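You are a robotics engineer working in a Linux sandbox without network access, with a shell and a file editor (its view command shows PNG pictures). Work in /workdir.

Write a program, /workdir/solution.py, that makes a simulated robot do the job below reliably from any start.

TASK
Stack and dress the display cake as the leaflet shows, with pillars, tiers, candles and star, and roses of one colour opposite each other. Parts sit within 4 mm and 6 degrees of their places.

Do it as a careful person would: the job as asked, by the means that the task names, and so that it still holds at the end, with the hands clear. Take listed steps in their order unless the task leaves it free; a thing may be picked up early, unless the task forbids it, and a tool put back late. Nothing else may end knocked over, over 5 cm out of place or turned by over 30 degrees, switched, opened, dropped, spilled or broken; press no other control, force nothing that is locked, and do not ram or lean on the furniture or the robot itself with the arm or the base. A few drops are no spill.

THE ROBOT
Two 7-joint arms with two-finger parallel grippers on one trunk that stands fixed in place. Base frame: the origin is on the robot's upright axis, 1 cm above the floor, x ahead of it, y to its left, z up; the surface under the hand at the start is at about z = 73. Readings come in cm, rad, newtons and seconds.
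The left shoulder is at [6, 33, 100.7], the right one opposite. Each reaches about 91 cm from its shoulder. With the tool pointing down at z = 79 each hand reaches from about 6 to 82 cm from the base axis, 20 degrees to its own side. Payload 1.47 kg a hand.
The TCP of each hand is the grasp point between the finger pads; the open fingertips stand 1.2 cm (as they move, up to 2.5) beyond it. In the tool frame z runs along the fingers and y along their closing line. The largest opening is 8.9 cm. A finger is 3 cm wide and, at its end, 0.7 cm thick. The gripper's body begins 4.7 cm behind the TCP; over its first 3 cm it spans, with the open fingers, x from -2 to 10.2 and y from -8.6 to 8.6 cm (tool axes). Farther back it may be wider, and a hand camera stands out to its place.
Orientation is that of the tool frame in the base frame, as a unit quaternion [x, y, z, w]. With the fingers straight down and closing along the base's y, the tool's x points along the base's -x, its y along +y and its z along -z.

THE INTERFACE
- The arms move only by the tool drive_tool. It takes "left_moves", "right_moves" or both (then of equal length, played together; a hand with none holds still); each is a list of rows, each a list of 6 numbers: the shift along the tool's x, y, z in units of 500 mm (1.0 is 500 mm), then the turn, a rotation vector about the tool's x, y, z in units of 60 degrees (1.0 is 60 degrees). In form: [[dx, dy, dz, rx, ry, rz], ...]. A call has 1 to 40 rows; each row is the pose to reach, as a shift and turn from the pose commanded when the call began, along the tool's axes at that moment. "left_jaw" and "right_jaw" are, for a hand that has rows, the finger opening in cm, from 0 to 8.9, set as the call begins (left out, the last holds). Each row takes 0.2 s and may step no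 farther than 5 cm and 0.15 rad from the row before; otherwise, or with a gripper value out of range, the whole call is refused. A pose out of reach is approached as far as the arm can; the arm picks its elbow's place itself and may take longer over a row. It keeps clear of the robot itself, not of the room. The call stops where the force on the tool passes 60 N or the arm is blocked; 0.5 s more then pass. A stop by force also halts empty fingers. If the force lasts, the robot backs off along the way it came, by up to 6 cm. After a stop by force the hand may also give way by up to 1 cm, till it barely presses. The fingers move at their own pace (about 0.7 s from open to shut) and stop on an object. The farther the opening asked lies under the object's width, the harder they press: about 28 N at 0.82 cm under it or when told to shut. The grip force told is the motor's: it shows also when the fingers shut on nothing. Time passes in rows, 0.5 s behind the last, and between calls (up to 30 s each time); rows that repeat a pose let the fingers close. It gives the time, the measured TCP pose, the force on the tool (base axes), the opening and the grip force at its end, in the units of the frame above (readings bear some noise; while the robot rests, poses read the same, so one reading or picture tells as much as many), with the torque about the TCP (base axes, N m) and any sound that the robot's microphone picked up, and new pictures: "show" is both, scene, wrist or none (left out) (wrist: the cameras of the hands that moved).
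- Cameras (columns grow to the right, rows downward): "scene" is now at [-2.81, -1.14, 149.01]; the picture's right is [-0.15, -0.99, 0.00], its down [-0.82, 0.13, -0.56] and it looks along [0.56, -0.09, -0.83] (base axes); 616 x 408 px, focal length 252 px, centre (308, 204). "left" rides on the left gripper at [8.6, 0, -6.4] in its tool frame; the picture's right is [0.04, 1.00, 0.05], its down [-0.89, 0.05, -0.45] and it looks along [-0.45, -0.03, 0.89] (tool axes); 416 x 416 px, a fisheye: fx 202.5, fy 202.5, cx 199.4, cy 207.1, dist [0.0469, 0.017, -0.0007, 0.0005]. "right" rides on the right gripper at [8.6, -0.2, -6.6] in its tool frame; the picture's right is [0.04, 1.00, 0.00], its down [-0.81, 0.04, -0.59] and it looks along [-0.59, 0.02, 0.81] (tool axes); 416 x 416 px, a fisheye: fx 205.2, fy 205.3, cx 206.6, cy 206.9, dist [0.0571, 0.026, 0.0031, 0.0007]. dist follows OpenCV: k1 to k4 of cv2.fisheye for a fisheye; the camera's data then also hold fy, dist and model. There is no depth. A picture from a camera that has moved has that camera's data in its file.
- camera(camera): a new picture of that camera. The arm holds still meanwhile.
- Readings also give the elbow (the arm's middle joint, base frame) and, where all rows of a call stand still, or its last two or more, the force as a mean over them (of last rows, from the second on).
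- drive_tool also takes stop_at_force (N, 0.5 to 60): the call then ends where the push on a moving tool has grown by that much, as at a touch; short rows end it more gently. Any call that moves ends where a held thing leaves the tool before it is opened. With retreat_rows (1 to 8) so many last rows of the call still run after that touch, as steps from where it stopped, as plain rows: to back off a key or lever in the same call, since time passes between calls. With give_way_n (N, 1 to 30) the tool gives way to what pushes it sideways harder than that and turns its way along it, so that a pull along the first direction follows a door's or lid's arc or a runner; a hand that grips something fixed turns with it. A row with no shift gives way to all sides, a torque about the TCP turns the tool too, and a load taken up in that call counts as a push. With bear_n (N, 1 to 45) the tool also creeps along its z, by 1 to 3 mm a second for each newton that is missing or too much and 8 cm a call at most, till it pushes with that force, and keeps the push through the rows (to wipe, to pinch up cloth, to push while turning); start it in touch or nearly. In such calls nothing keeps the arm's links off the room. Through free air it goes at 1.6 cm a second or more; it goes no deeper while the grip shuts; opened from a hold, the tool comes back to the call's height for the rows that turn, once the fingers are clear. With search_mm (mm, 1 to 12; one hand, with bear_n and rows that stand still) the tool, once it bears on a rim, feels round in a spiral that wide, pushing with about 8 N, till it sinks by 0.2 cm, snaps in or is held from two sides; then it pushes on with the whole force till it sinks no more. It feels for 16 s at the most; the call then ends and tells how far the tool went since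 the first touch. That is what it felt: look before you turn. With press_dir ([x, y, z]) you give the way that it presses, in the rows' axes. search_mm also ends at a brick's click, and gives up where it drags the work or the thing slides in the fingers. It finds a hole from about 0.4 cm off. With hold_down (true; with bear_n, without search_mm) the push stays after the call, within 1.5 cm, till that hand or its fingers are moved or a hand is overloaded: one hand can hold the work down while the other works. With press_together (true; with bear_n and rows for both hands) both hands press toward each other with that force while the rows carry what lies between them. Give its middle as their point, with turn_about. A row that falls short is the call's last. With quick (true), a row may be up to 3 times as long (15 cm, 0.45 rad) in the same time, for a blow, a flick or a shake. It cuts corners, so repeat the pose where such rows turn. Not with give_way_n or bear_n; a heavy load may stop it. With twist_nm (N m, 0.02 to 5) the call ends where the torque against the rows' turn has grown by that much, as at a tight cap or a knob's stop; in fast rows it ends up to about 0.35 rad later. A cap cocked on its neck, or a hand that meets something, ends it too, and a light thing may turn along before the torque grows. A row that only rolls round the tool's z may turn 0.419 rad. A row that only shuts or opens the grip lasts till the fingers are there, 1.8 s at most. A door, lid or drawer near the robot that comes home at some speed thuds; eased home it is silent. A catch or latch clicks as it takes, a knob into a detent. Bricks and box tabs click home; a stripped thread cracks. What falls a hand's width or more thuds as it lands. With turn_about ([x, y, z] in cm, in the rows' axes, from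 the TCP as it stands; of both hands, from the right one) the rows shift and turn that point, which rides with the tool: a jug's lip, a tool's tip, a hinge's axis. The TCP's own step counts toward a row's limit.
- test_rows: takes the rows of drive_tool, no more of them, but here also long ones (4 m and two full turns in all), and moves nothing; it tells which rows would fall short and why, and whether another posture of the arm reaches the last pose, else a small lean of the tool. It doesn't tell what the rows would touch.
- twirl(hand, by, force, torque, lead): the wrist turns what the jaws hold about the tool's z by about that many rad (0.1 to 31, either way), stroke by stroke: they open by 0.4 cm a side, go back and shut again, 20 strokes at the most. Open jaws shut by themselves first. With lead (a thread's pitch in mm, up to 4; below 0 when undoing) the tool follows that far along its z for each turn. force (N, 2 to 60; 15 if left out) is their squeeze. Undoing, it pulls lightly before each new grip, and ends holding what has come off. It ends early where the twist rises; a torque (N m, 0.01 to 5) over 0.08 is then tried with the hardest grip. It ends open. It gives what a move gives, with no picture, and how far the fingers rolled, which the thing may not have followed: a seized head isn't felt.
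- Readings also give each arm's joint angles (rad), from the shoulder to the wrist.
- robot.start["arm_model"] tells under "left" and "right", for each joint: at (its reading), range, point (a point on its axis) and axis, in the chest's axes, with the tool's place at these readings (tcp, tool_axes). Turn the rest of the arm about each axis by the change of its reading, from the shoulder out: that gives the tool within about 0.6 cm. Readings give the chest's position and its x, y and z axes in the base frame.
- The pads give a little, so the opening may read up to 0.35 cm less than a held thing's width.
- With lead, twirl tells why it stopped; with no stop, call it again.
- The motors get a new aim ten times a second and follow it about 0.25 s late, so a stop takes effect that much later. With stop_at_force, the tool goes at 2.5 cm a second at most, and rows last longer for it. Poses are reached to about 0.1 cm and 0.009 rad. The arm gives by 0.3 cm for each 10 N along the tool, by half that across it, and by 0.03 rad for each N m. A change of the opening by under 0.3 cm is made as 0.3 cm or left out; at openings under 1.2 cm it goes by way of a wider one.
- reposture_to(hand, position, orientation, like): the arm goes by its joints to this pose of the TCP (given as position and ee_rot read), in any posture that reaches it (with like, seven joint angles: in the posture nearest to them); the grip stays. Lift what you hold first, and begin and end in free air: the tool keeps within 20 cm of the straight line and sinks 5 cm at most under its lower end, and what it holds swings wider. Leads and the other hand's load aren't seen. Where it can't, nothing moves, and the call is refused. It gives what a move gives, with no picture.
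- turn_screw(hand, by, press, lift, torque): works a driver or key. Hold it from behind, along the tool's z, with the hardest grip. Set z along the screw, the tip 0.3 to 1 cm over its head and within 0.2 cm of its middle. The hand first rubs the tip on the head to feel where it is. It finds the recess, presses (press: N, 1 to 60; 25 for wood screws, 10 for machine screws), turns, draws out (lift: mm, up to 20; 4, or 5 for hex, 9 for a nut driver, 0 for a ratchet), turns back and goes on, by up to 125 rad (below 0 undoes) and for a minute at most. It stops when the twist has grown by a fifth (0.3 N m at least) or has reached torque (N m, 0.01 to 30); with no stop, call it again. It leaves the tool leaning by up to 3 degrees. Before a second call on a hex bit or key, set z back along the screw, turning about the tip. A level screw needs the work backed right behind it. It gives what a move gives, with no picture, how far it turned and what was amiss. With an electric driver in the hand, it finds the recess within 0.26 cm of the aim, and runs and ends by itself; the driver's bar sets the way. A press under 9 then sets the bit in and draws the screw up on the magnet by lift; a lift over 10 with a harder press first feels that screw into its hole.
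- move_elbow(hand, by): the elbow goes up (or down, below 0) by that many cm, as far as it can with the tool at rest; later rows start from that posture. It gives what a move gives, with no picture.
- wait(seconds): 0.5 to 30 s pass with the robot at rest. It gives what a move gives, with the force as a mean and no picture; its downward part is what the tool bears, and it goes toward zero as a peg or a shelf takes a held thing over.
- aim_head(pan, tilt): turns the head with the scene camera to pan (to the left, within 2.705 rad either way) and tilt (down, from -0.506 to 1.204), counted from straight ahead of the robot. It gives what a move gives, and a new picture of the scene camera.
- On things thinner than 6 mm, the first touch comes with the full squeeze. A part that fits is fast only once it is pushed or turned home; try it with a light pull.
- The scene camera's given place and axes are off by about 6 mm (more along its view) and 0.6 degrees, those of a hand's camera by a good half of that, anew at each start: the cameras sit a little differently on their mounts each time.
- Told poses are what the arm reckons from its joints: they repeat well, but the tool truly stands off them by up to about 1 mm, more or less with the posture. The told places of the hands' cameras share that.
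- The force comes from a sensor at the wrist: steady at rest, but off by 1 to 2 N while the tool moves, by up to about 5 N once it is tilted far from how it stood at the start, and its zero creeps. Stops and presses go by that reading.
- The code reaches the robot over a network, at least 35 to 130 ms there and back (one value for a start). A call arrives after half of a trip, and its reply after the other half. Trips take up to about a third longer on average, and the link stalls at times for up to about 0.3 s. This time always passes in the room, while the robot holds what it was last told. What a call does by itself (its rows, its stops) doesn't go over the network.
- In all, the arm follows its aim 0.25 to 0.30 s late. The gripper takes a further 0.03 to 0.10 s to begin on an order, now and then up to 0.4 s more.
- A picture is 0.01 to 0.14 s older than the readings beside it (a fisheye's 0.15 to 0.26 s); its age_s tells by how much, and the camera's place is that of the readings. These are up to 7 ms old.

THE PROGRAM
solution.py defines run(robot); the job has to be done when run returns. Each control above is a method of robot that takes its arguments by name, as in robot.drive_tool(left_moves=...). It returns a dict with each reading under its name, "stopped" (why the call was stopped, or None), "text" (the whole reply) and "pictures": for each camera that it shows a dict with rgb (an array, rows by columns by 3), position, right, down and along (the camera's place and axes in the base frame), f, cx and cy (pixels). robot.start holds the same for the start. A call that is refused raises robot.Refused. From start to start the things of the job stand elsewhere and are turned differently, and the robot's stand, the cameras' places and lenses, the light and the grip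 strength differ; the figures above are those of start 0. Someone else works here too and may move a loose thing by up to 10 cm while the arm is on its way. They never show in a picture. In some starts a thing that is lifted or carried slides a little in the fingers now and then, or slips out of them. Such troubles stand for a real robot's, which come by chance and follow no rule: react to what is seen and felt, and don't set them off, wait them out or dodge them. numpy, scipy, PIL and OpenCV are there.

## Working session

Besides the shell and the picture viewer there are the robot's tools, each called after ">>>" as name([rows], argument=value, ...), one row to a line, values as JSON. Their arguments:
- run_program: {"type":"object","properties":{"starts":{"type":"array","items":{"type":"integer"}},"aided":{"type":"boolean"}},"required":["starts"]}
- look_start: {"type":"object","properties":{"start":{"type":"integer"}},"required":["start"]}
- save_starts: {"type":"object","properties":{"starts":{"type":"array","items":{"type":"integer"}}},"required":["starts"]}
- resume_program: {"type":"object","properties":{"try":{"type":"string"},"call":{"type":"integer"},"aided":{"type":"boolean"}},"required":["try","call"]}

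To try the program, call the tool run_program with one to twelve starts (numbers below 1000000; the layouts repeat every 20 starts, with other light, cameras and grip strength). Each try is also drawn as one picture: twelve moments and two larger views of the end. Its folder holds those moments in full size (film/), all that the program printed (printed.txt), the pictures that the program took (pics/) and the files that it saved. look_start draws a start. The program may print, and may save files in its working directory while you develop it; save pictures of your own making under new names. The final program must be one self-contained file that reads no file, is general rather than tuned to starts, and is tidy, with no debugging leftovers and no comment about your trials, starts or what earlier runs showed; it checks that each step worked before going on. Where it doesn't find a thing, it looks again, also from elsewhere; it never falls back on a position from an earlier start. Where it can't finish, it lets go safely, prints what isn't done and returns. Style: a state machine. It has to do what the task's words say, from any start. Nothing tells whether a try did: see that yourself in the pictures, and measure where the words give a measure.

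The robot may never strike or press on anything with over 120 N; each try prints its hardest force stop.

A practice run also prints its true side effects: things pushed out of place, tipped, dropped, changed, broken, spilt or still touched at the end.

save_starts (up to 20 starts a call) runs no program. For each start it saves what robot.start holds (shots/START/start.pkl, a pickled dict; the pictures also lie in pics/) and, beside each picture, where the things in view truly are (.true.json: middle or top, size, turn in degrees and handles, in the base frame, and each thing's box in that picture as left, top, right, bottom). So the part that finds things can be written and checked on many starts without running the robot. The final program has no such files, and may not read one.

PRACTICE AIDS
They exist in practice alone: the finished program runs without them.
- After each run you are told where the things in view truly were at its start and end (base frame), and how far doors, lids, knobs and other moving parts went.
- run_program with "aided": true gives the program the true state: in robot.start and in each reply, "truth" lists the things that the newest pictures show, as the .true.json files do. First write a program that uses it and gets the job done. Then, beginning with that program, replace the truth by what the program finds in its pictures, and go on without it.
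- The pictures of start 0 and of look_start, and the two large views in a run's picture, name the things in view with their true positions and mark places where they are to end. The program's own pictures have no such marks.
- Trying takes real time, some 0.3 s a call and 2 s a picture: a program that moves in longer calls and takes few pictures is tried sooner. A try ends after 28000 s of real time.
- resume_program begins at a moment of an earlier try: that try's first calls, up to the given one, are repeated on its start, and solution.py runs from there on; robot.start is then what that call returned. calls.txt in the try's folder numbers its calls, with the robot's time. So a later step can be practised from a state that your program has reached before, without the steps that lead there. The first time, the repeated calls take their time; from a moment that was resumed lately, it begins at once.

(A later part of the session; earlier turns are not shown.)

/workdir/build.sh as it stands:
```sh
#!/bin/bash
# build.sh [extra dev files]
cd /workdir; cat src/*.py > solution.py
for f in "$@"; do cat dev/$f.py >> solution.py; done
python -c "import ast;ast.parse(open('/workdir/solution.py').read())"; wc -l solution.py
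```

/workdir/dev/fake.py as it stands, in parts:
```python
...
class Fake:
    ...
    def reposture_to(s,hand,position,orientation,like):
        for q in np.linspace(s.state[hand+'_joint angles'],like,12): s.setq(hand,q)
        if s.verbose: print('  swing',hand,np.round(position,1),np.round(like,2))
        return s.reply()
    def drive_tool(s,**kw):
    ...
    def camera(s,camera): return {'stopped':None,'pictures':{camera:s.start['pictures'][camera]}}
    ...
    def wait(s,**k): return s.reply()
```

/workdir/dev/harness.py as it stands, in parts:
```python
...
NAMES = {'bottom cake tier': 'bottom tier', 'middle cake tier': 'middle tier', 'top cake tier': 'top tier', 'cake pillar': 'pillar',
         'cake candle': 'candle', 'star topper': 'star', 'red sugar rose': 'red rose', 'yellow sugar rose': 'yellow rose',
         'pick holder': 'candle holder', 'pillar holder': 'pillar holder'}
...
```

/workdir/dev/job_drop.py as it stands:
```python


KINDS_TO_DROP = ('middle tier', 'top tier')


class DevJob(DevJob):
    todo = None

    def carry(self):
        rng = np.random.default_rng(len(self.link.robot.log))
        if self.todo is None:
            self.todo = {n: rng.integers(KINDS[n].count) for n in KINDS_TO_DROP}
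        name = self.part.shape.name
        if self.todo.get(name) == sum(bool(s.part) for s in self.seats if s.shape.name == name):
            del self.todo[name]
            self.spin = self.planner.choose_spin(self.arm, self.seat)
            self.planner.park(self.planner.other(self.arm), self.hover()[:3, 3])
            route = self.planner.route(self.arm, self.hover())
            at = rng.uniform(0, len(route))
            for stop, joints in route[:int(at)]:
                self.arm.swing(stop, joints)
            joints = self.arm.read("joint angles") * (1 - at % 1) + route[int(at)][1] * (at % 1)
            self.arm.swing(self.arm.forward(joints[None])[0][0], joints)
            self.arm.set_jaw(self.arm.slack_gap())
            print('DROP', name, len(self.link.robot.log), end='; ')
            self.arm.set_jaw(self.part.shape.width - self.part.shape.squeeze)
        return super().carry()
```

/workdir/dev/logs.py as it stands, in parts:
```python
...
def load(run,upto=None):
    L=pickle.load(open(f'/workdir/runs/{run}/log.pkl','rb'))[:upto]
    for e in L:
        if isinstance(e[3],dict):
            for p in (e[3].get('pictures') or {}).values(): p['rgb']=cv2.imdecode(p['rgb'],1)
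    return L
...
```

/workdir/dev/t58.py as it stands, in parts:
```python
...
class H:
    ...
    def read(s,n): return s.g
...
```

```bash
cd /workdir/dev; ls ../runs/033_start71; cat tq.py; python tq.py 033_start71 512 536
```

```text
calls.txt
film
film.png
log.pkl
pics
printed.txt
solution.py
"tq.py run from to : trace with orientation and joints"
from lab import *
import pickle
L=pickle.load(open(f'/workdir/runs/{sys.argv[1]}/log.pkl','rb')); a,b=int(sys.argv[2]),int(sys.argv[3])
for i,(n,tag,kw,r) in enumerate(L):
    if not a<=i<=b or n in('note','camera'): continue
    if 'refused' in r: print(i,tag[:8],'REFUSED',np.array(kw.get('position')),np.array(kw.get('like'))); continue
    h=kw.get('hand') or ('left' if 'left_moves' in kw else 'right')
    R=Rotation.from_quat(r[h+'_ee_rot']).as_matrix()
    print(i,tag[:8],n[:3],h[0],round(r['clock'],1),np.array(r[h+'_position']).round(1),'z',R[:,2].round(2),'F',np.array(r[h+'_contact_force']),'M',np.array(r[h+'_moment']),r[h+'_finger_gap'],r[h+'_finger_force'],np.array(r[h+'_joint angles']).round(1) if len(sys.argv)>4 else '',(r['stopped'] or '')[20:50])
513 grasp to dri l 725.4 [ 31.2 -24.3  84.2] z [ 0.  0. -1.] F [0.2 1.  0.2] M [-0.15  0.03  0.02] 7.68 0.1  
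514 grasp to dri l 729.1 [ 31.2 -24.2  77.2] z [ 0.  0. -1.] F [ 0.3  0.8 -0.2] M [-0.12  0.05  0.02] 7.68 0.1  
515 grasp to dri l 730.1 [ 31.2 -24.2  77.2] z [ 0.  0. -1.] F [ 0.3  0.8 -0.2] M [-0.11  0.04  0.02] 7.68 0.1  
517 grasp to dri l 731.3 [ 31.2 -24.2  77.2] z [ 0.  0. -1.] F [0.2 0.6 0. ] M [-0.1   0.03  0.02] 7.68 0.0  
518 grasp to dri l 733.4 [ 31.2 -24.2  77.2] z [ 0.  0. -1.] F [0.1 0.9 0.2] M [-0.14  0.    0.01] 5.52 0.0  
520 recover  dri l 734.6 [ 31.2 -24.2  77.2] z [ 0.  0. -1.] F [0.4 0.9 0.2] M [-0.13  0.06  0.02] 6.99 0.0  
521 recover  dri l 738.4 [ 31.3 -24.3  84.2] z [ 0.  0. -1.] F [0.4 0.6 0.2] M [-0.08  0.06  0.02] 6.99 0.1  
524 locate t rep l 740.5 [ 31.2 -24.3  84.2] z [-0.  0. -1.] F [ 0.2  0.7 -0.3] M [-0.1   0.03  0.02] 6.99 0.2  
525 locate t dri l 741.8 [ 31.2 -24.2  84.1] z [-0.  0. -1.] F [ 0.2  1.  -0.2] M [-0.15  0.02  0.02] 7.59 0.0  
526 locate t dri l 742.8 [ 31.2 -24.3  84.1] z [-0.  0. -1.] F [ 0.2  0.9 -0.3] M [-0.14  0.02  0.02] 7.59 0.0  
529 grasp to dri l 744.0 [ 31.2 -24.3  84.1] z [-0.  0. -1.] F [ 0.2  0.9 -0.2] M [-0.14  0.03  0.02] 7.59 0.0  
530 grasp to dri l 747.6 [ 31.1 -24.2  77.2] z [-0.  0. -1.] F [0.3 1.4 0.1] M [-0.21  0.04  0.02] 7.59 0.1  
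531 grasp to dri l 748.6 [ 31.2 -24.2  77.2] z [-0.  0. -1.] F [0.6 1.  0. ] M [-0.16  0.08  0.02] 7.59 0.1  
533 grasp to dri l 749.8 [ 31.2 -24.2  77.2] z [-0.  0. -1.] F [0.6 1.1 0.1] M [-0.17  0.08  0.02] 7.59 0.1  
534 grasp to dri l 751.3 [ 31.2 -24.2  77.3] z [ 0.  0. -1.] F [0.8 0.9 1.4] M [-0.16  0.1   0.02] 5.67 3.9  
535 grasp to dri l 752.3 [ 31.2 -24.2  77.3] z [ 0.  0. -1.] F [0.7 0.9 2.1] M [-0.12  0.1   0.01] 5.67 3.4  
```

```bash
cd /workdir/dev && cat > t73.py <<'EOF'
import pickle,glob,numpy as np
for f in sorted(glob.glob('/workdir/runs/025*/log.pkl')+glob.glob('/workdir/runs/033*/log.pkl')):
    L=pickle.load(open(f,'rb')); row=[]
    sc=[e[3]['scale'] for e in L if e[0]=='note' and e[2]=='state'][-1]
    for name in ('middle tier','top tier'):
        for i,e in enumerate(L):
            if e[0]=='note' and e[2]=='state' and e[3]['state']=='GRASP' and e[1].endswith(name):
                h=e[3]['arm']; r=L[i-1][3]; jaw=[x[2][h+'_jaw'] for x in L[i-9:i] if x[0]=='drive_tool' and h+'_jaw' in x[2]]
                row.append(f"{name[:3]} ask {jaw[-1] if jaw else 0:.2f} gap {r[h+'_finger_gap']:.2f} F {r[h+'_finger_force']:.1f} Fz {r[h+'_contact_force'][2]:.1f}")
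    print(f.split('/')[-2],f'{sc:.3f}',' | '.join(row))
EOF
python t73.py
```

```text
025_start40 1.054 mid ask 0.82 gap 1.12 F 7.1 Fz -3.7 | top ask 5.40 gap 5.65 F 4.2 Fz -1.1
025_start41 0.963 mid ask 0.71 gap 0.96 F 6.2 Fz -2.1 | top ask 4.89 gap 5.04 F 4.0 Fz -0.5
025_start42 0.959 mid ask 0.70 gap 0.92 F 6.7 Fz -0.7 | top ask 4.87 gap 5.04 F 3.2 Fz -0.7
025_start43 0.958 mid ask 0.70 gap 0.96 F 9.8 Fz -4.6 | top ask 4.87 gap 5.00 F 5.6 Fz -1.3
025_start44 0.957 mid ask 0.70 gap 0.88 F 9.6 Fz -1.8 | top ask 4.86 gap 5.03 F 4.2 Fz -0.3
025_start45 0.961 mid ask 0.70 gap 0.92 F 7.2 Fz -2.6 | top ask 4.88 gap 5.04 F 3.0 Fz -0.7
025_start46 0.958 mid ask 0.70 gap 0.95 F 6.6 Fz -2.4 | top ask 4.87 gap 5.03 F 4.0 Fz -0.8
025_start47 1.057 mid ask 0.82 gap 1.08 F 7.8 Fz -2.5 | top ask 5.42 gap 5.60 F 4.9 Fz -0.1
025_start48 1.065 mid ask 0.83 gap 1.08 F 8.8 Fz -1.7 | mid ask 0.83 gap 1.08 F 9.4 Fz -1.3 | top ask 5.47 gap 5.64 F 4.9 Fz -0.2
025_start49 0.972 mid ask 0.72 gap 0.96 F 7.9 Fz -2.9 | top ask 4.95 gap 5.12 F 4.2 Fz -1.0
025_start50 0.971 mid ask 0.72 gap 0.88 F 9.6 Fz -0.9 | top ask 4.94 gap 5.08 F 3.8 Fz 0.1
025_start51 1.078 mid ask 0.84 gap 1.02 F 10.0 Fz -3.3 | top ask 5.54 gap 5.70 F 4.3 Fz 0.2
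033_start60 1.052 mid ask 0.81 gap 0.99 F 10.7 Fz -1.9 | top ask 5.39 gap 5.52 F 5.2 Fz -0.3
033_start61 0.962 mid ask 0.70 gap 0.91 F 8.6 Fz -0.9 | top ask 4.89 gap 5.09 F 4.9 Fz -0.3
033_start62 0.955 mid ask 0.70 gap 0.92 F 9.1 Fz -2.4 | top ask 4.85 gap 5.01 F 6.2 Fz -0.7
033_start63 0.959 mid ask 0.70 gap 0.90 F 12.2 Fz -1.9 | top ask 4.87 gap 4.95 F 5.9 Fz -0.5
033_start64 0.958 mid ask 0.70 gap 0.92 F 9.4 Fz -0.6 | top ask 4.87 gap 5.08 F 4.3 Fz -0.4
033_start65 0.959 mid ask 0.70 gap 0.96 F 7.2 Fz -1.3 | top ask 4.87 gap 5.09 F 3.4 Fz -0.4
033_start66 0.957 mid ask 0.70 gap 1.00 F 7.4 Fz -1.3 | top ask 4.86 gap 5.08 F 4.8 Fz -0.4
033_start67 1.056 mid ask 0.82 gap 1.05 F 8.5 Fz -3.1 | top ask 5.42 gap 5.55 F 4.3 Fz 0.3
033_start68 1.065 mid ask 0.83 gap 1.08 F 10.5 Fz -1.4 | top ask 5.46 gap 5.64 F 6.5 Fz -0.3
033_start69 0.974 mid ask 0.72 gap 0.96 F 8.4 Fz -1.9 | top ask 4.95 gap 5.12 F 4.4 Fz -0.2
033_start70 0.972 mid ask 0.72 gap 0.91 F 4.4 Fz -2.2 | top ask 4.94 gap 5.12 F 3.1 Fz -0.6
033_start71 1.080 mid ask 0.85 gap 1.05 F 6.2 Fz -3.5 | top ask 5.55 gap 5.52 F 0.0 Fz 0.2 | top ask 5.55 gap 5.67 F 3.7 Fz -0.8
```

```bash
cd /workdir/dev && cat callof.py; grep -n "jaw\": 0.70\|jaw': 0.70\|jaw=0.70\|jaw.: 0.69" ../runs/033_start63/calls.txt | cut -c1-200 | head; sed -n 1,3p ../runs/033_start63/calls.txt | cut -c1-200; grep -h "middle tier\": Kind" -A5 ../runs/0{02,03,04,05,06,07,08,09,10,11,12,13,14,15}_start*/solution.py | grep -o "squeeze=[0-9.]*" | uniq -c; python - <<'EOF'
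import pickle
L=pickle.load(open('/workdir/runs/033_start63/log.pkl','rb'))
n=0
for i,e in enumerate(L[1:],1):
    if e[0]!='note':
        n+=1
        if e[1]=='grasp middle tier': print(i,n,e[0],{k:v for k,v in e[2].items() if 'moves' not in k},e[3].get('clock'),e[3].get('left_finger_force'))
EOF
```

```text
import sys,glob,re
run,n=sys.argv[1],int(sys.argv[2])
ps=sorted(int(re.search(r'/(\d+)_\w+.png',f)[1]) for f in glob.glob(f'/workdir/runs/{run}/pics/*.png'))
cs=[l for l in open(f'/workdir/runs/{run}/calls.txt') if 'camera' in l]
print(cs[ps.index(n)-len(ps)])
1 0.9 s reposture_to
2 4.5 s reposture_to
3 8.2 s reposture_to
     29 squeeze=1.2
     12 squeeze=0.28
     10 squeeze=0.45
471 397 drive_tool {} 660.5 0.0
472 398 drive_tool {'stop_at_force': 7.0} 664.2 0.1
473 399 drive_tool {} 665.2 0.1
474 400 camera {'camera': 'left'} None None
475 401 drive_tool {} 666.5 0.0
476 402 drive_tool {'left_jaw': 0.7002494132559269} 667.9 14.3
477 403 drive_tool {} 668.9 13.0
478 404 camera {'camera': 'left'} None None
479 405 drive_tool {'stop_at_force': 15} 670.8 12.2grep: ../runs/002_start*/solution.py: No such file or directory
```

```bash
cd /workdir && cat > solution.py <<'EOF'
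def run(robot):
    z=[[0]*6]*2
    r=robot.drive_tool(left_moves=z,left_jaw=0.55); print(r['left_finger_gap'],r['left_finger_force'])
    r=robot.drive_tool(left_moves=z); print(r['left_finger_gap'],r['left_finger_force'])
    r=robot.drive_tool(left_moves=[[0,0,-0.01*i,0,0,0] for i in range(1,6)]); print(r['left_finger_gap'],r['left_finger_force'])
    r=robot.wait(seconds=20); print(r['left_finger_gap'],r['left_finger_force'])
    r=robot.drive_tool(left_moves=[[0,0,0.0098*i,0,0,0] for i in range(1,6)])
    robot.drive_tool(left_moves=z*3,left_jaw=2.5)
    r=robot.drive_tool(left_moves=[[0,0,-0.03*i,0,0,0] for i in range(1,6)])
EOF
```

```text
(no output)
```

>>> resume_program(try="033_start63", call=401)

```text
start 63: the program ran to its end; ended at 697 s after 7 calls; force stops 0; side effects: none; picture: runs/034_start63/film.png
truly, at the start (base frame, cm): bottom cake tier middle [52.0, -7.3, 76.6], turned -97.0 degrees; cake pillar middle [60.3, 14.2, 78.1], turned -75.0 degrees; cake pillar middle [66.1, 14.2, 78.1], turned -60.0 degrees; cake pillar middle [60.3, 8.5, 78.1], turned -74.0 degrees; cake pillar middle [66.1, 8.5, 78.1], turned -118.0 degrees; yellow sugar rose middle [65.5, -21.6, 74.9], turned 93.0 degrees; red sugar rose middle [34.9, -31.1, 74.9], turned 33.0 degrees; yellow sugar rose middle [29.6, -6.3, 74.9], turned -26.0 degrees; red sugar rose middle [41.8, -39.0, 74.9], turned 89.0 degrees; middle cake tier middle [45.8, 19.1, 77.2], turned -78.0 degrees; top cake tier middle [35.4, -17.2, 75.3], turned 179.0 degrees; cake candle middle [46.7, -22.7, 77.9], turned -61.0 degrees; cake candle middle [47.4, -27.5, 77.9], turned -19.0 degrees; cake candle middle [52.4, -21.9, 77.9], turned -146.0 degrees; cake candle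 middle [53.7, -31.4, 77.9], turned 163.0 degrees; star topper middle [53.1, -26.6, 77.9], turned -102.0 degrees
truly, at the end (base frame, cm): bottom cake tier middle [52.0, -7.3, 76.6], turned -97.0 degrees; cake pillar middle [54.5, -10.4, 81.0], turned -78.0 degrees; cake pillar middle [55.2, -4.8, 81.0], turned -61.0 degrees; cake pillar middle [48.7, -9.8, 81.0], turned -76.0 degrees; cake pillar middle [49.4, -4.1, 81.0], turned -112.0 degrees; yellow sugar rose middle [58.2, -8.0, 80.2], turned 97.0 degrees; red sugar rose middle [52.7, -1.0, 80.2], turned 32.0 degrees; yellow sugar rose middle [45.6, -6.5, 80.2], turned -28.0 degrees; red sugar rose middle [51.2, -13.6, 80.2], turned 122.0 degrees; middle cake tier middle [45.8, 19.1, 77.2], turned -78.0 degrees; top cake tier middle [35.4, -17.2, 75.3], turned 179.0 degrees; cake candle middle [46.7, -22.7, 77.9], turned -61.0 degrees; cake candle middle [47.4, -27.5, 77.9], turned -19.0 degrees; cake candle middle [52.4, -21.9, 77.9], turned -146.0 degrees; cake candle middle [53.7, -31.4, 77.9], turned 163.0 degrees; star topper middle [53.1, -26.6, 77.9], turned -102.0 degrees
0.9 15.8
0.9 14.7
0.9 14.6
0.9 14.7
```

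```bash
cd /workdir && sed -i 's/left_jaw=0.55/left_jaw=0.0/' solution.py
```

```text
(no output)
```

>>> resume_program(try="033_start63", call=401)

```text
start 63: the program ran to its end; ended at 697 s after 7 calls; force stops 0; side effects: none; picture: runs/035_start63/film.png
truly, at the start (base frame, cm): bottom cake tier middle [52.0, -7.3, 76.6], turned -97.0 degrees; cake pillar middle [60.3, 14.2, 78.1], turned -75.0 degrees; cake pillar middle [66.1, 14.2, 78.1], turned -60.0 degrees; cake pillar middle [60.3, 8.5, 78.1], turned -74.0 degrees; cake pillar middle [66.1, 8.5, 78.1], turned -118.0 degrees; yellow sugar rose middle [65.5, -21.6, 74.9], turned 93.0 degrees; red sugar rose middle [34.9, -31.1, 74.9], turned 33.0 degrees; yellow sugar rose middle [29.6, -6.3, 74.9], turned -26.0 degrees; red sugar rose middle [41.8, -39.0, 74.9], turned 89.0 degrees; middle cake tier middle [45.8, 19.1, 77.2], turned -78.0 degrees; top cake tier middle [35.4, -17.2, 75.3], turned 179.0 degrees; cake candle middle [46.7, -22.7, 77.9], turned -61.0 degrees; cake candle middle [47.4, -27.5, 77.9], turned -19.0 degrees; cake candle middle [52.4, -21.9, 77.9], turned -146.0 degrees; cake candle middle [53.7, -31.4, 77.9], turned 163.0 degrees; star topper middle [53.1, -26.6, 77.9], turned -102.0 degrees
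truly, at the end (base frame, cm): bottom cake tier middle [52.0, -7.3, 76.6], turned -97.0 degrees; cake pillar middle [54.5, -10.4, 81.0], turned -78.0 degrees; cake pillar middle [55.2, -4.8, 81.0], turned -61.0 degrees; cake pillar middle [48.7, -9.8, 81.0], turned -76.0 degrees; cake pillar middle [49.4, -4.1, 81.0], turned -112.0 degrees; yellow sugar rose middle [58.2, -8.0, 80.2], turned 97.0 degrees; red sugar rose middle [52.7, -1.0, 80.2], turned 32.0 degrees; yellow sugar rose middle [45.6, -6.5, 80.2], turned -28.0 degrees; red sugar rose middle [51.2, -13.6, 80.2], turned 122.0 degrees; middle cake tier middle [45.8, 19.0, 77.2], turned -78.0 degrees; top cake tier middle [35.4, -17.2, 75.3], turned 179.0 degrees; cake candle middle [46.7, -22.7, 77.9], turned -61.0 degrees; cake candle middle [47.4, -27.5, 77.9], turned -19.0 degrees; cake candle middle [52.4, -21.9, 77.9], turned -146.0 degrees; cake candle middle [53.7, -31.4, 77.9], turned 163.0 degrees; star topper middle [53.1, -26.6, 77.9], turned -102.0 degrees
0.86 28.6
0.82 28.0
0.82 28.0
0.82 28.1
```

```bash
cd /workdir && cat > solution.py <<'EOF'
def run(robot):
    z=[[0]*6]*2
    def look():
        robot.drive_tool(left_moves=[[-0.02*i,0,-0.04*i,0,0,0] for i in (1,2,3,4,5,5,5)],left_jaw=4)
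        robot.drive_tool(left_moves=z*2,left_jaw=8.9)
        robot.camera(camera='left')
        robot.drive_tool(left_moves=[[0.02*i,0,0.04*i,0,0,0] for i in (1,2,3,4,4.5,5,5,5)],left_jaw=2.7)
    look()
    for jaw in (0.85,0.78,0.70,0.55,0.3,0.0):
        r=robot.drive_tool(left_moves=z,left_jaw=jaw); print(jaw,r['left_finger_gap'],r['left_finger_force'],end=' ')
        r=robot.wait(seconds=20); print(r['left_finger_gap'],r['left_finger_force'])
        robot.drive_tool(left_moves=z*3,left_jaw=2.7)
        look()
EOF
```

```text
(no output)
```

>>> resume_program(try="033_start63", call=401)

```text
start 63: the program ran to its end; ended at 853 s after 46 calls; force stops 0; side effects: none; picture: runs/036_start63/film.png
truly, at the start (base frame, cm): bottom cake tier middle [52.0, -7.3, 76.6], turned -97.0 degrees; cake pillar middle [60.3, 14.2, 78.1], turned -75.0 degrees; cake pillar middle [66.1, 14.2, 78.1], turned -60.0 degrees; cake pillar middle [60.3, 8.5, 78.1], turned -74.0 degrees; cake pillar middle [66.1, 8.5, 78.1], turned -118.0 degrees; yellow sugar rose middle [65.5, -21.6, 74.9], turned 93.0 degrees; red sugar rose middle [34.9, -31.1, 74.9], turned 33.0 degrees; yellow sugar rose middle [29.6, -6.3, 74.9], turned -26.0 degrees; red sugar rose middle [41.8, -39.0, 74.9], turned 89.0 degrees; middle cake tier middle [45.8, 19.1, 77.2], turned -78.0 degrees; top cake tier middle [35.4, -17.2, 75.3], turned 179.0 degrees; cake candle middle [46.7, -22.7, 77.9], turned -61.0 degrees; cake candle middle [47.4, -27.5, 77.9], turned -19.0 degrees; cake candle middle [52.4, -21.9, 77.9], turned -146.0 degrees; cake candle middle [53.7, -31.4, 77.9], turned 163.0 degrees; star topper middle [53.1, -26.6, 77.9], turned -102.0 degrees
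truly, at the end (base frame, cm): bottom cake tier middle [52.0, -7.3, 76.6], turned -97.0 degrees; cake pillar middle [54.5, -10.4, 81.0], turned -78.0 degrees; cake pillar middle [55.2, -4.8, 81.0], turned -61.0 degrees; cake pillar middle [48.7, -9.8, 81.0], turned -76.0 degrees; cake pillar middle [49.4, -4.1, 81.0], turned -112.0 degrees; yellow sugar rose middle [58.2, -8.0, 80.2], turned 97.0 degrees; red sugar rose middle [52.7, -1.0, 80.2], turned 32.0 degrees; yellow sugar rose middle [45.6, -6.5, 80.2], turned -28.0 degrees; red sugar rose middle [51.2, -13.6, 80.2], turned 122.0 degrees; middle cake tier middle [36.4, 20.5, 77.2], turned -79.0 degrees; top cake tier middle [35.4, -17.2, 75.3], turned 179.0 degrees; cake candle middle [46.7, -22.7, 77.9], turned -61.0 degrees; cake candle middle [47.4, -27.5, 77.9], turned -19.0 degrees; cake candle middle [52.4, -21.9, 77.9], turned -146.0 degrees; cake candle middle [53.7, -31.4, 77.9], turned 163.0 degrees; star topper middle [53.1, -26.6, 77.9], turned -102.0 degrees
0.85 1.01 10.8 1.01 4.6
0.78 1.01 11.3 0.97 6.5
0.7 0.82 0.0 0.82 0.1
0.55 0.47 0.0 0.47 0.1
0.3 0.35 0.1 0.35 0.0
0.0 0.0 20.3 0.0 20.3
```

```bash
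cd /workdir && sed -i 's/for jaw in (0.85,0.78,0.70,0.55,0.3,0.0)/for jaw in (0.62,0.0)/' solution.py
```

```text
(no output)
```

>>> resume_program(try="033_start63", call=401)

```text
start 63: the program ran to its end; ended at 733 s after 18 calls; force stops 0; side effects: none; picture: runs/037_start63/film.png
truly, at the start (base frame, cm): bottom cake tier middle [52.0, -7.3, 76.6], turned -97.0 degrees; cake pillar middle [60.3, 14.2, 78.1], turned -75.0 degrees; cake pillar middle [66.1, 14.2, 78.1], turned -60.0 degrees; cake pillar middle [60.3, 8.5, 78.1], turned -74.0 degrees; cake pillar middle [66.1, 8.5, 78.1], turned -118.0 degrees; yellow sugar rose middle [65.5, -21.6, 74.9], turned 93.0 degrees; red sugar rose middle [34.9, -31.1, 74.9], turned 33.0 degrees; yellow sugar rose middle [29.6, -6.3, 74.9], turned -26.0 degrees; red sugar rose middle [41.8, -39.0, 74.9], turned 89.0 degrees; middle cake tier middle [45.8, 19.1, 77.2], turned -78.0 degrees; top cake tier middle [35.4, -17.2, 75.3], turned 179.0 degrees; cake candle middle [46.7, -22.7, 77.9], turned -61.0 degrees; cake candle middle [47.4, -27.5, 77.9], turned -19.0 degrees; cake candle middle [52.4, -21.9, 77.9], turned -146.0 degrees; cake candle middle [53.7, -31.4, 77.9], turned 163.0 degrees; star topper middle [53.1, -26.6, 77.9], turned -102.0 degrees
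truly, at the end (base frame, cm): bottom cake tier middle [52.0, -7.3, 76.6], turned -97.0 degrees; cake pillar middle [54.5, -10.4, 81.0], turned -78.0 degrees; cake pillar middle [55.2, -4.8, 81.0], turned -61.0 degrees; cake pillar middle [48.7, -9.8, 81.0], turned -76.0 degrees; cake pillar middle [49.4, -4.1, 81.0], turned -112.0 degrees; yellow sugar rose middle [58.2, -8.0, 80.2], turned 97.0 degrees; red sugar rose middle [52.7, -1.0, 80.2], turned 32.0 degrees; yellow sugar rose middle [45.6, -6.5, 80.2], turned -28.0 degrees; red sugar rose middle [51.2, -13.6, 80.2], turned 122.0 degrees; middle cake tier middle [36.5, 20.6, 77.2], turned -76.0 degrees; top cake tier middle [35.4, -17.2, 75.3], turned 179.0 degrees; cake candle middle [46.7, -22.7, 77.9], turned -61.0 degrees; cake candle middle [47.4, -27.5, 77.9], turned -19.0 degrees; cake candle middle [52.4, -21.9, 77.9], turned -146.0 degrees; cake candle middle [53.7, -31.4, 77.9], turned 163.0 degrees; star topper middle [53.1, -26.6, 77.9], turned -102.0 degrees
0.62 0.94 12.4 0.9 11.6
0.0 0.86 27.8 0.82 27.6
```

```bash
cd /workdir && ls runs/037_start63/pics/*.png | tail -4; ls runs/036_start63/pics/*.png | tail -8; python - <<'EOF'
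import cv2,glob,numpy as np
fs=sorted(glob.glob('/workdir/runs/037_start63/pics/*left.png'))[-3:]
ims=[cv2.imread(f) for f in fs]
d=cv2.absdiff(ims[0],ims[1])*3
fs=sorted(glob.glob('/workdir/runs/036_start63/pics/*left.png'))[-7:]
b=[cv2.imread(f) for f in fs]
cv2.imwrite('pics/m.png',np.vstack([np.hstack(ims),np.hstack([d,cv2.absdiff(b[0],b[1])*3,b[3]])]))
EOF
```

```text
runs/037_start63/pics/451_left.png
runs/037_start63/pics/459_left.png
runs/037_start63/pics/466_left.png
runs/036_start63/pics/451_left.png
runs/036_start63/pics/459_left.png
runs/036_start63/pics/466_left.png
runs/036_start63/pics/474_left.png
runs/036_start63/pics/481_left.png
runs/036_start63/pics/489_left.png
runs/036_start63/pics/496_left.png
```

View /workdir/pics/m.png

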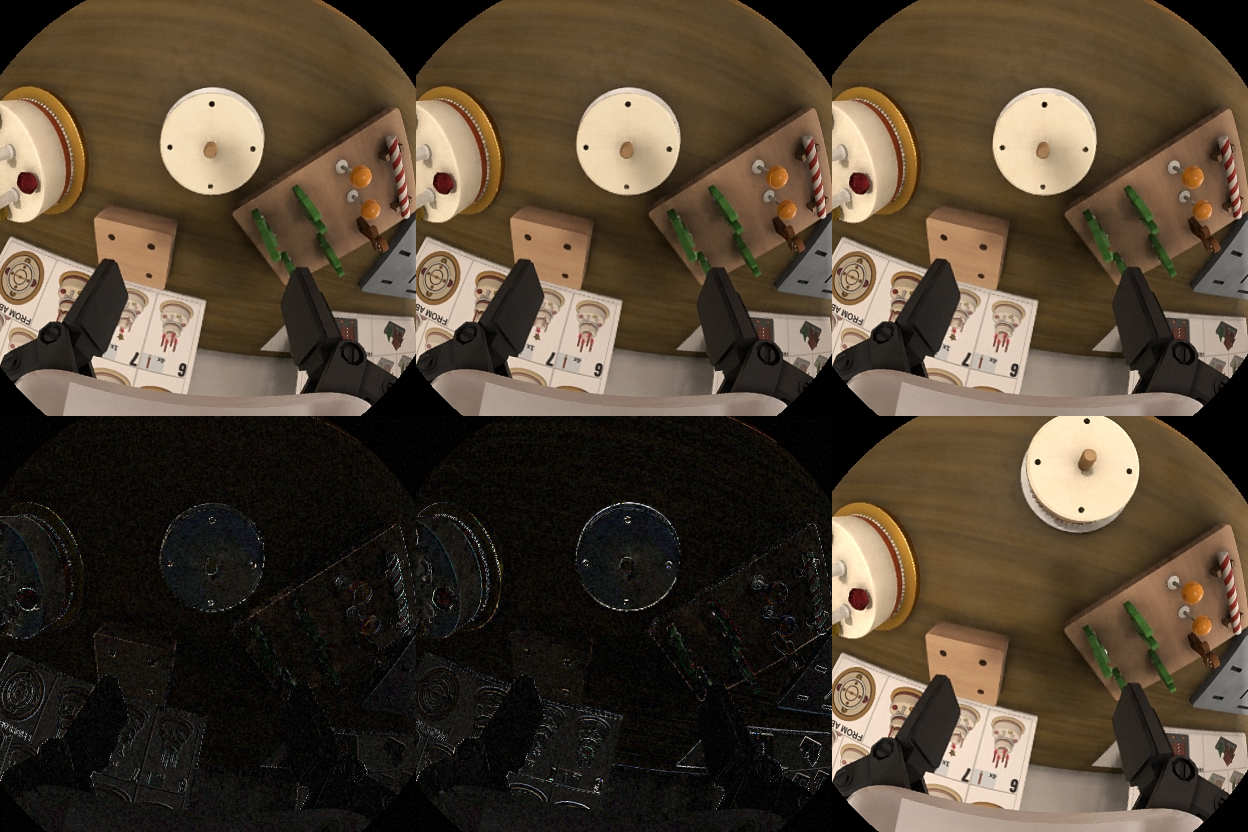

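```bash
cd /workdir && ./build.sh && cd dev && cat > t74.py <<'EOF'
import pickle,glob,numpy as np
exec(open('harness.py').read().split('class Proxy')[0])
n=0
for f in sorted(glob.glob('/workdir/runs/0[12]*/log.pkl')):
    L=pickle.load(open(f,'rb')); rd={}; last=None; out=[]; tr=False
    for i,e in enumerate(L):
        if e[0]=='note' or 'refused' in e[3]: continue
        rd.update(e[3])
        if e[0]=='camera' and e[3].get('truth') and e[2]['camera']!='scene' and e[1].split()[0] in('grasp','aim'):
            tr=True
            h=e[2]['camera']; name=e[1].split(' ',1)[1]; p=np.array(rd[h+'_position'])
            if rd[h+'_finger_force']<1: last=None; continue
            c=[np.array(t['centre'])-p for t in e[3]['truth'] if NAMES.get(t['name'])==name]
            if not c: continue
            d=min(c,key=np.linalg.norm); v=np.array([np.hypot(*d[:2]),d[2]])
            if e[1].startswith('aim') and last and last[0]==name and np.abs(v-last[1]).max()>0.35: out.append(f"{i} {name[:6]} {np.round(v-last[1],1)} F{rd[h+'_finger_force']}")
            last=(name,v)
    n+=tr
    if out: print(f.split('/')[-2],'; '.join(out))
print(n)
EOF
timeout 500 python t74.py
```

```text
2089 solution.py
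011_start1 135 red ro [-0.   1.1] F16.2
015_start28 679 star [0.4 0. ] F27.9
015_start29 637 pillar [-2.3 -2.5] F23.1
015_start34 482 middle [ 0.  -0.5] F7.7
015_start35 139 yellow [0.4 0.1] F18.6
016_start28 488 middle [ 0.7 -0.2] F10.8; 501 middle [ 0.3 -0.6] F9.9; 514 middle [-0.4 -0.1] F10.4
018_start28 646 middle [ 0.4 -0. ] F9.5; 1287 candle [-1.7 -1.7] F27.7
020_start35 173 red ro [0.1 0.4] F17.5
022_start28 793 red ro [0.8 0.6] F16.8
022_start35 925 yellow [1.  0.9] F16.2
023_start21 467 red ro [1.4 0.8] F18.5
023_start22 812 yellow [0.5 0.3] F17.4; 1212 top ti [ 0.  -0.5] F4.8
023_start23 401 yellow [1.  0.9] F15.8
023_start30 624 pillar [0.2 0.6] F21.4; 682 pillar [-0.4 -0.1] F20.9; 741 middle [ 0.6 -0.1] F6.5
023_start31 460 middle [ 0.  -1.2] F8.9
023_start35 902 candle [ 0.  -0.4] F28.0
023_start38 858 star [-0.1 -0.7] F27.6
025_start42 761 star [ 0.  -0.5] F27.6
025_start51 486 yellow [0.9 0.7] F17.3
027_start55 731 star [ 0.  -0.4] F25.8
027_start58 432 red ro [1.  0.7] F15.7
027_start59 510 top ti [-0.1 -0.4] F3.1
028_start59 281 yellow [-0.   0.4] F15.3
67
```

```bash
cd /workdir/dev && python - <<'EOF'
import pickle,numpy as np
for run in ('025_start48','015_start34'):
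  L=pickle.load(open(f'/workdir/runs/{run}/log.pkl','rb'))
  n=0;k=0
  for i,e in enumerate(L[1:],1):
    if e[0]!='note':
        n+=1
        if e[1] in('grasp middle tier','carry middle tier') and k<12:
            k+=1
            if k>4: print(i,n,e[0],{k:(np.round(v,3).tolist() if not isinstance(v,str) else v) for k,v in e[2].items() if 'moves' not in k},e[3].get('clock'),e[3].get('left_finger_force'),e[3].get('right_finger_force'),e[3].get('stopped'))
EOF
grep -n "^41[0-9] " ../runs/025_start48/calls.txt
```

```text
492 418 drive_tool {} 687.3 0.2 0.0 None
493 419 drive_tool {'right_jaw': 0.829} 688.8 0.0 9.6 None
494 420 drive_tool {} 689.9 0.1 9.1 None
495 421 camera {'camera': 'right'} None None None None
496 422 drive_tool {'stop_at_force': 15} 692.0 0.1 8.8 None
498 423 reposture_to {'hand': 'left', 'position': [31.815, 36.271, 124.415], 'orientation': [0.259, 0.966, 0.001, -0.0], 'like': [-0.135, -0.526, 0.006, 1.698, 0.001, 1.969, 2.489]} 693.7 0.0 8.7 None
499 424 reposture_to {'hand': 'left', 'position': [30.007, 36.009, 107.68], 'orientation': [0.259, 0.966, 0.0, 0.0], 'like': [-0.124, -0.813, -0.0, 2.384, -0.0, 1.57, 2.494]} 695.3 0.1 9.2 None
500 425 reposture_to {'hand': 'right', 'position': [45.53, 19.73, 97.88], 'orientation': [-0.151, 0.989, -0.002, 0.0], 'like': [0.928, 0.729, 0.0, 0.963, -0.003, 1.452, -2.516]} 696.9 0.1 0.0 stopped (right hand): the held thing left the tool; the commanded pose is now the measured one
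402 328 drive_tool {} 591.6 0.1 0.1 None
403 329 drive_tool {'right_jaw': 0.763} 593.3 0.0 9.0 None
404 330 drive_tool {} 594.3 0.1 8.4 None
405 331 camera {'camera': 'right'} None None None None
406 332 drive_tool {'stop_at_force': 15} 596.4 0.1 8.1 None
408 333 reposture_to {'hand': 'right', 'position': [43.03, -24.57, 96.77], 'orientation': [-0.354, 0.935, -0.001, 0.002], 'like': [-0.25, -0.335, 0.434, 2.347, 0.154, 1.1, 2.51]} 598.3 0.0 0.0 stopped (right hand): the held thing left the tool; the commanded pose is now the measured one
468 387 drive_tool {} 710.5 0.0 0.1 None
469 388 drive_tool {'stop_at_force': 7.0} 714.0 0.1 0.0 None
410:410 675.4 s reposture_to
411:411 679.1 s reposture_to
412:412 680.2 s drive_tool
413:413 680.2 s camera
414:414 681.4 s drive_tool
415:415 685.1 s drive_tool
416:416 686.1 s drive_tool
417:417 686.2 s camera
418:418 687.3 s drive_tool
419:419 688.8 s drive_tool
```

```bash
cd /workdir && cat > solution.py <<'EOF'
def run(robot):
    z=[[0]*6]*2
    def p(r): print(r['right_position'],r['right_finger_gap'],r['right_finger_force'],r['right_contact_force'],r['stopped'])
    p(robot.drive_tool(right_moves=z,right_jaw=0.3))
    p(robot.drive_tool(right_moves=z))
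    p(robot.drive_tool(right_moves=[[0,0,-0.01*i,0,0,0] for i in range(1,6)]))
    robot.reposture_to(**{'hand': 'left', 'position': [31.815, 36.271, 124.415], 'orientation': [0.259, 0.966, 0.001, -0.0], 'like': [-0.135, -0.526, 0.006, 1.698, 0.001, 1.969, 2.489]})
    robot.reposture_to(**{'hand': 'left', 'position': [30.007, 36.009, 107.68], 'orientation': [0.259, 0.966, 0.0, 0.0], 'like': [-0.124, -0.813, -0.0, 2.384, -0.0, 1.57, 2.494]})
    p(robot.reposture_to(**{'hand': 'right', 'position': [45.53, 19.73, 97.88], 'orientation': [-0.151, 0.989, -0.002, 0.0], 'like': [0.928, 0.729, 0.0, 0.963, -0.003, 1.452, -2.516]}))
    p(robot.drive_tool(right_moves=[[0,0,-0.01*i,0,0,0] for i in range(1,16)]))
EOF
```

```text
(no output)
```

>>> resume_program(try="025_start48", call=418)

```text
start 48: the program ran to its end; ended at 700 s after 7 calls; force stops 0; side effects: cake middle was dropped, not set down; picture: runs/038_start48/film.png
truly, at the start (base frame, cm): bottom cake tier middle [57.2, -9.0, 78.0], turned -100.0 degrees; cake pillar middle [59.5, 17.9, 79.7], turned 5.0 degrees; cake pillar middle [65.2, 20.8, 79.7], turned 179.0 degrees; cake pillar middle [62.4, 12.2, 79.7], turned 22.0 degrees; cake pillar middle [68.1, 15.0, 79.7], turned 126.0 degrees; red sugar rose middle [67.9, -24.1, 76.0], turned -52.0 degrees; yellow sugar rose middle [42.9, 5.5, 76.0], turned -9.0 degrees; red sugar rose middle [47.5, -41.6, 76.0], turned -113.0 degrees; yellow sugar rose middle [43.1, -13.0, 76.0], turned -20.0 degrees; middle cake tier middle [45.5, 19.7, 78.6], turned -73.0 degrees; top cake tier middle [38.4, -23.3, 76.5], turned -162.0 degrees; cake candle middle [53.0, -24.4, 79.4], turned 20.0 degrees; cake candle middle [53.0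, -29.7, 79.4], turned 133.0 degrees; cake candle middle [59.3, -24.3, 79.4], turned 91.0 degrees; cake candle middle [59.5, -35.0, 79.4], turned -79.0 degrees; star topper middle [59.4, -29.6, 79.4], turned -14.0 degrees
truly, at the end (base frame, cm): bottom cake tier middle [57.2, -9.0, 78.0], turned -100.0 degrees; cake pillar middle [59.8, -12.7, 82.9], turned 3.0 degrees; cake pillar middle [60.9, -6.4, 82.9], turned 177.0 degrees; cake pillar middle [53.5, -11.6, 82.9], turned 23.0 degrees; cake pillar middle [54.6, -5.3, 82.9], turned 122.0 degrees; red sugar rose middle [64.1, -10.2, 82.0], turned -48.0 degrees; yellow sugar rose middle [58.4, -2.1, 82.0], turned -11.0 degrees; red sugar rose middle [50.3, -7.7, 82.0], turned -95.0 degrees; yellow sugar rose middle [55.9, -15.9, 82.0], turned 89.0 degrees; middle cake tier middle [47.4, 23.2, 78.6], turned -87.0 degrees; top cake tier middle [38.4, -23.3, 76.5], turned -162.0 degrees; cake candle middle [53.0, -24.4, 79.4], turned 20.0 degrees; cake candle middle [53.0, -29.7, 79.4], turned 133.0 degrees; cake candle middle [59.3, -24.3, 79.4], turned 91.0 degrees; cake candle middle [59.5, -35.0, 79.4], turned -79.0 degrees; star topper middle [59.4, -29.6, 79.4], turned -14.0 degrees
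[45.55, 19.73, 83.37] 1.04 18.2 [0.4, 0.3, 0.2] None
[45.55, 19.71, 83.37] 0.96 22.0 [0.9, 0.3, 0.3] None
[45.58, 19.77, 85.93] 0.96 21.8 [0.3, 0.1, -1.7] None
[45.66, 19.84, 97.97] 0.36 0.1 [0.2, 0.3, -0.1] stopped (right hand): the held thing left the tool; the commanded pose is now the measured one
[45.47, 19.72, 105.05] 0.36 0.0 [0.1, 0.3, 0.0] None
```

```bash
cd /workdir && sed -i 's/at = rng.uniform(0, len(route))/at = rng.uniform(len(route) - 0.5, len(route))/' dev/job_drop.py && ./build.sh harness job_run job_drop
```

```text
2241 solution.py
```

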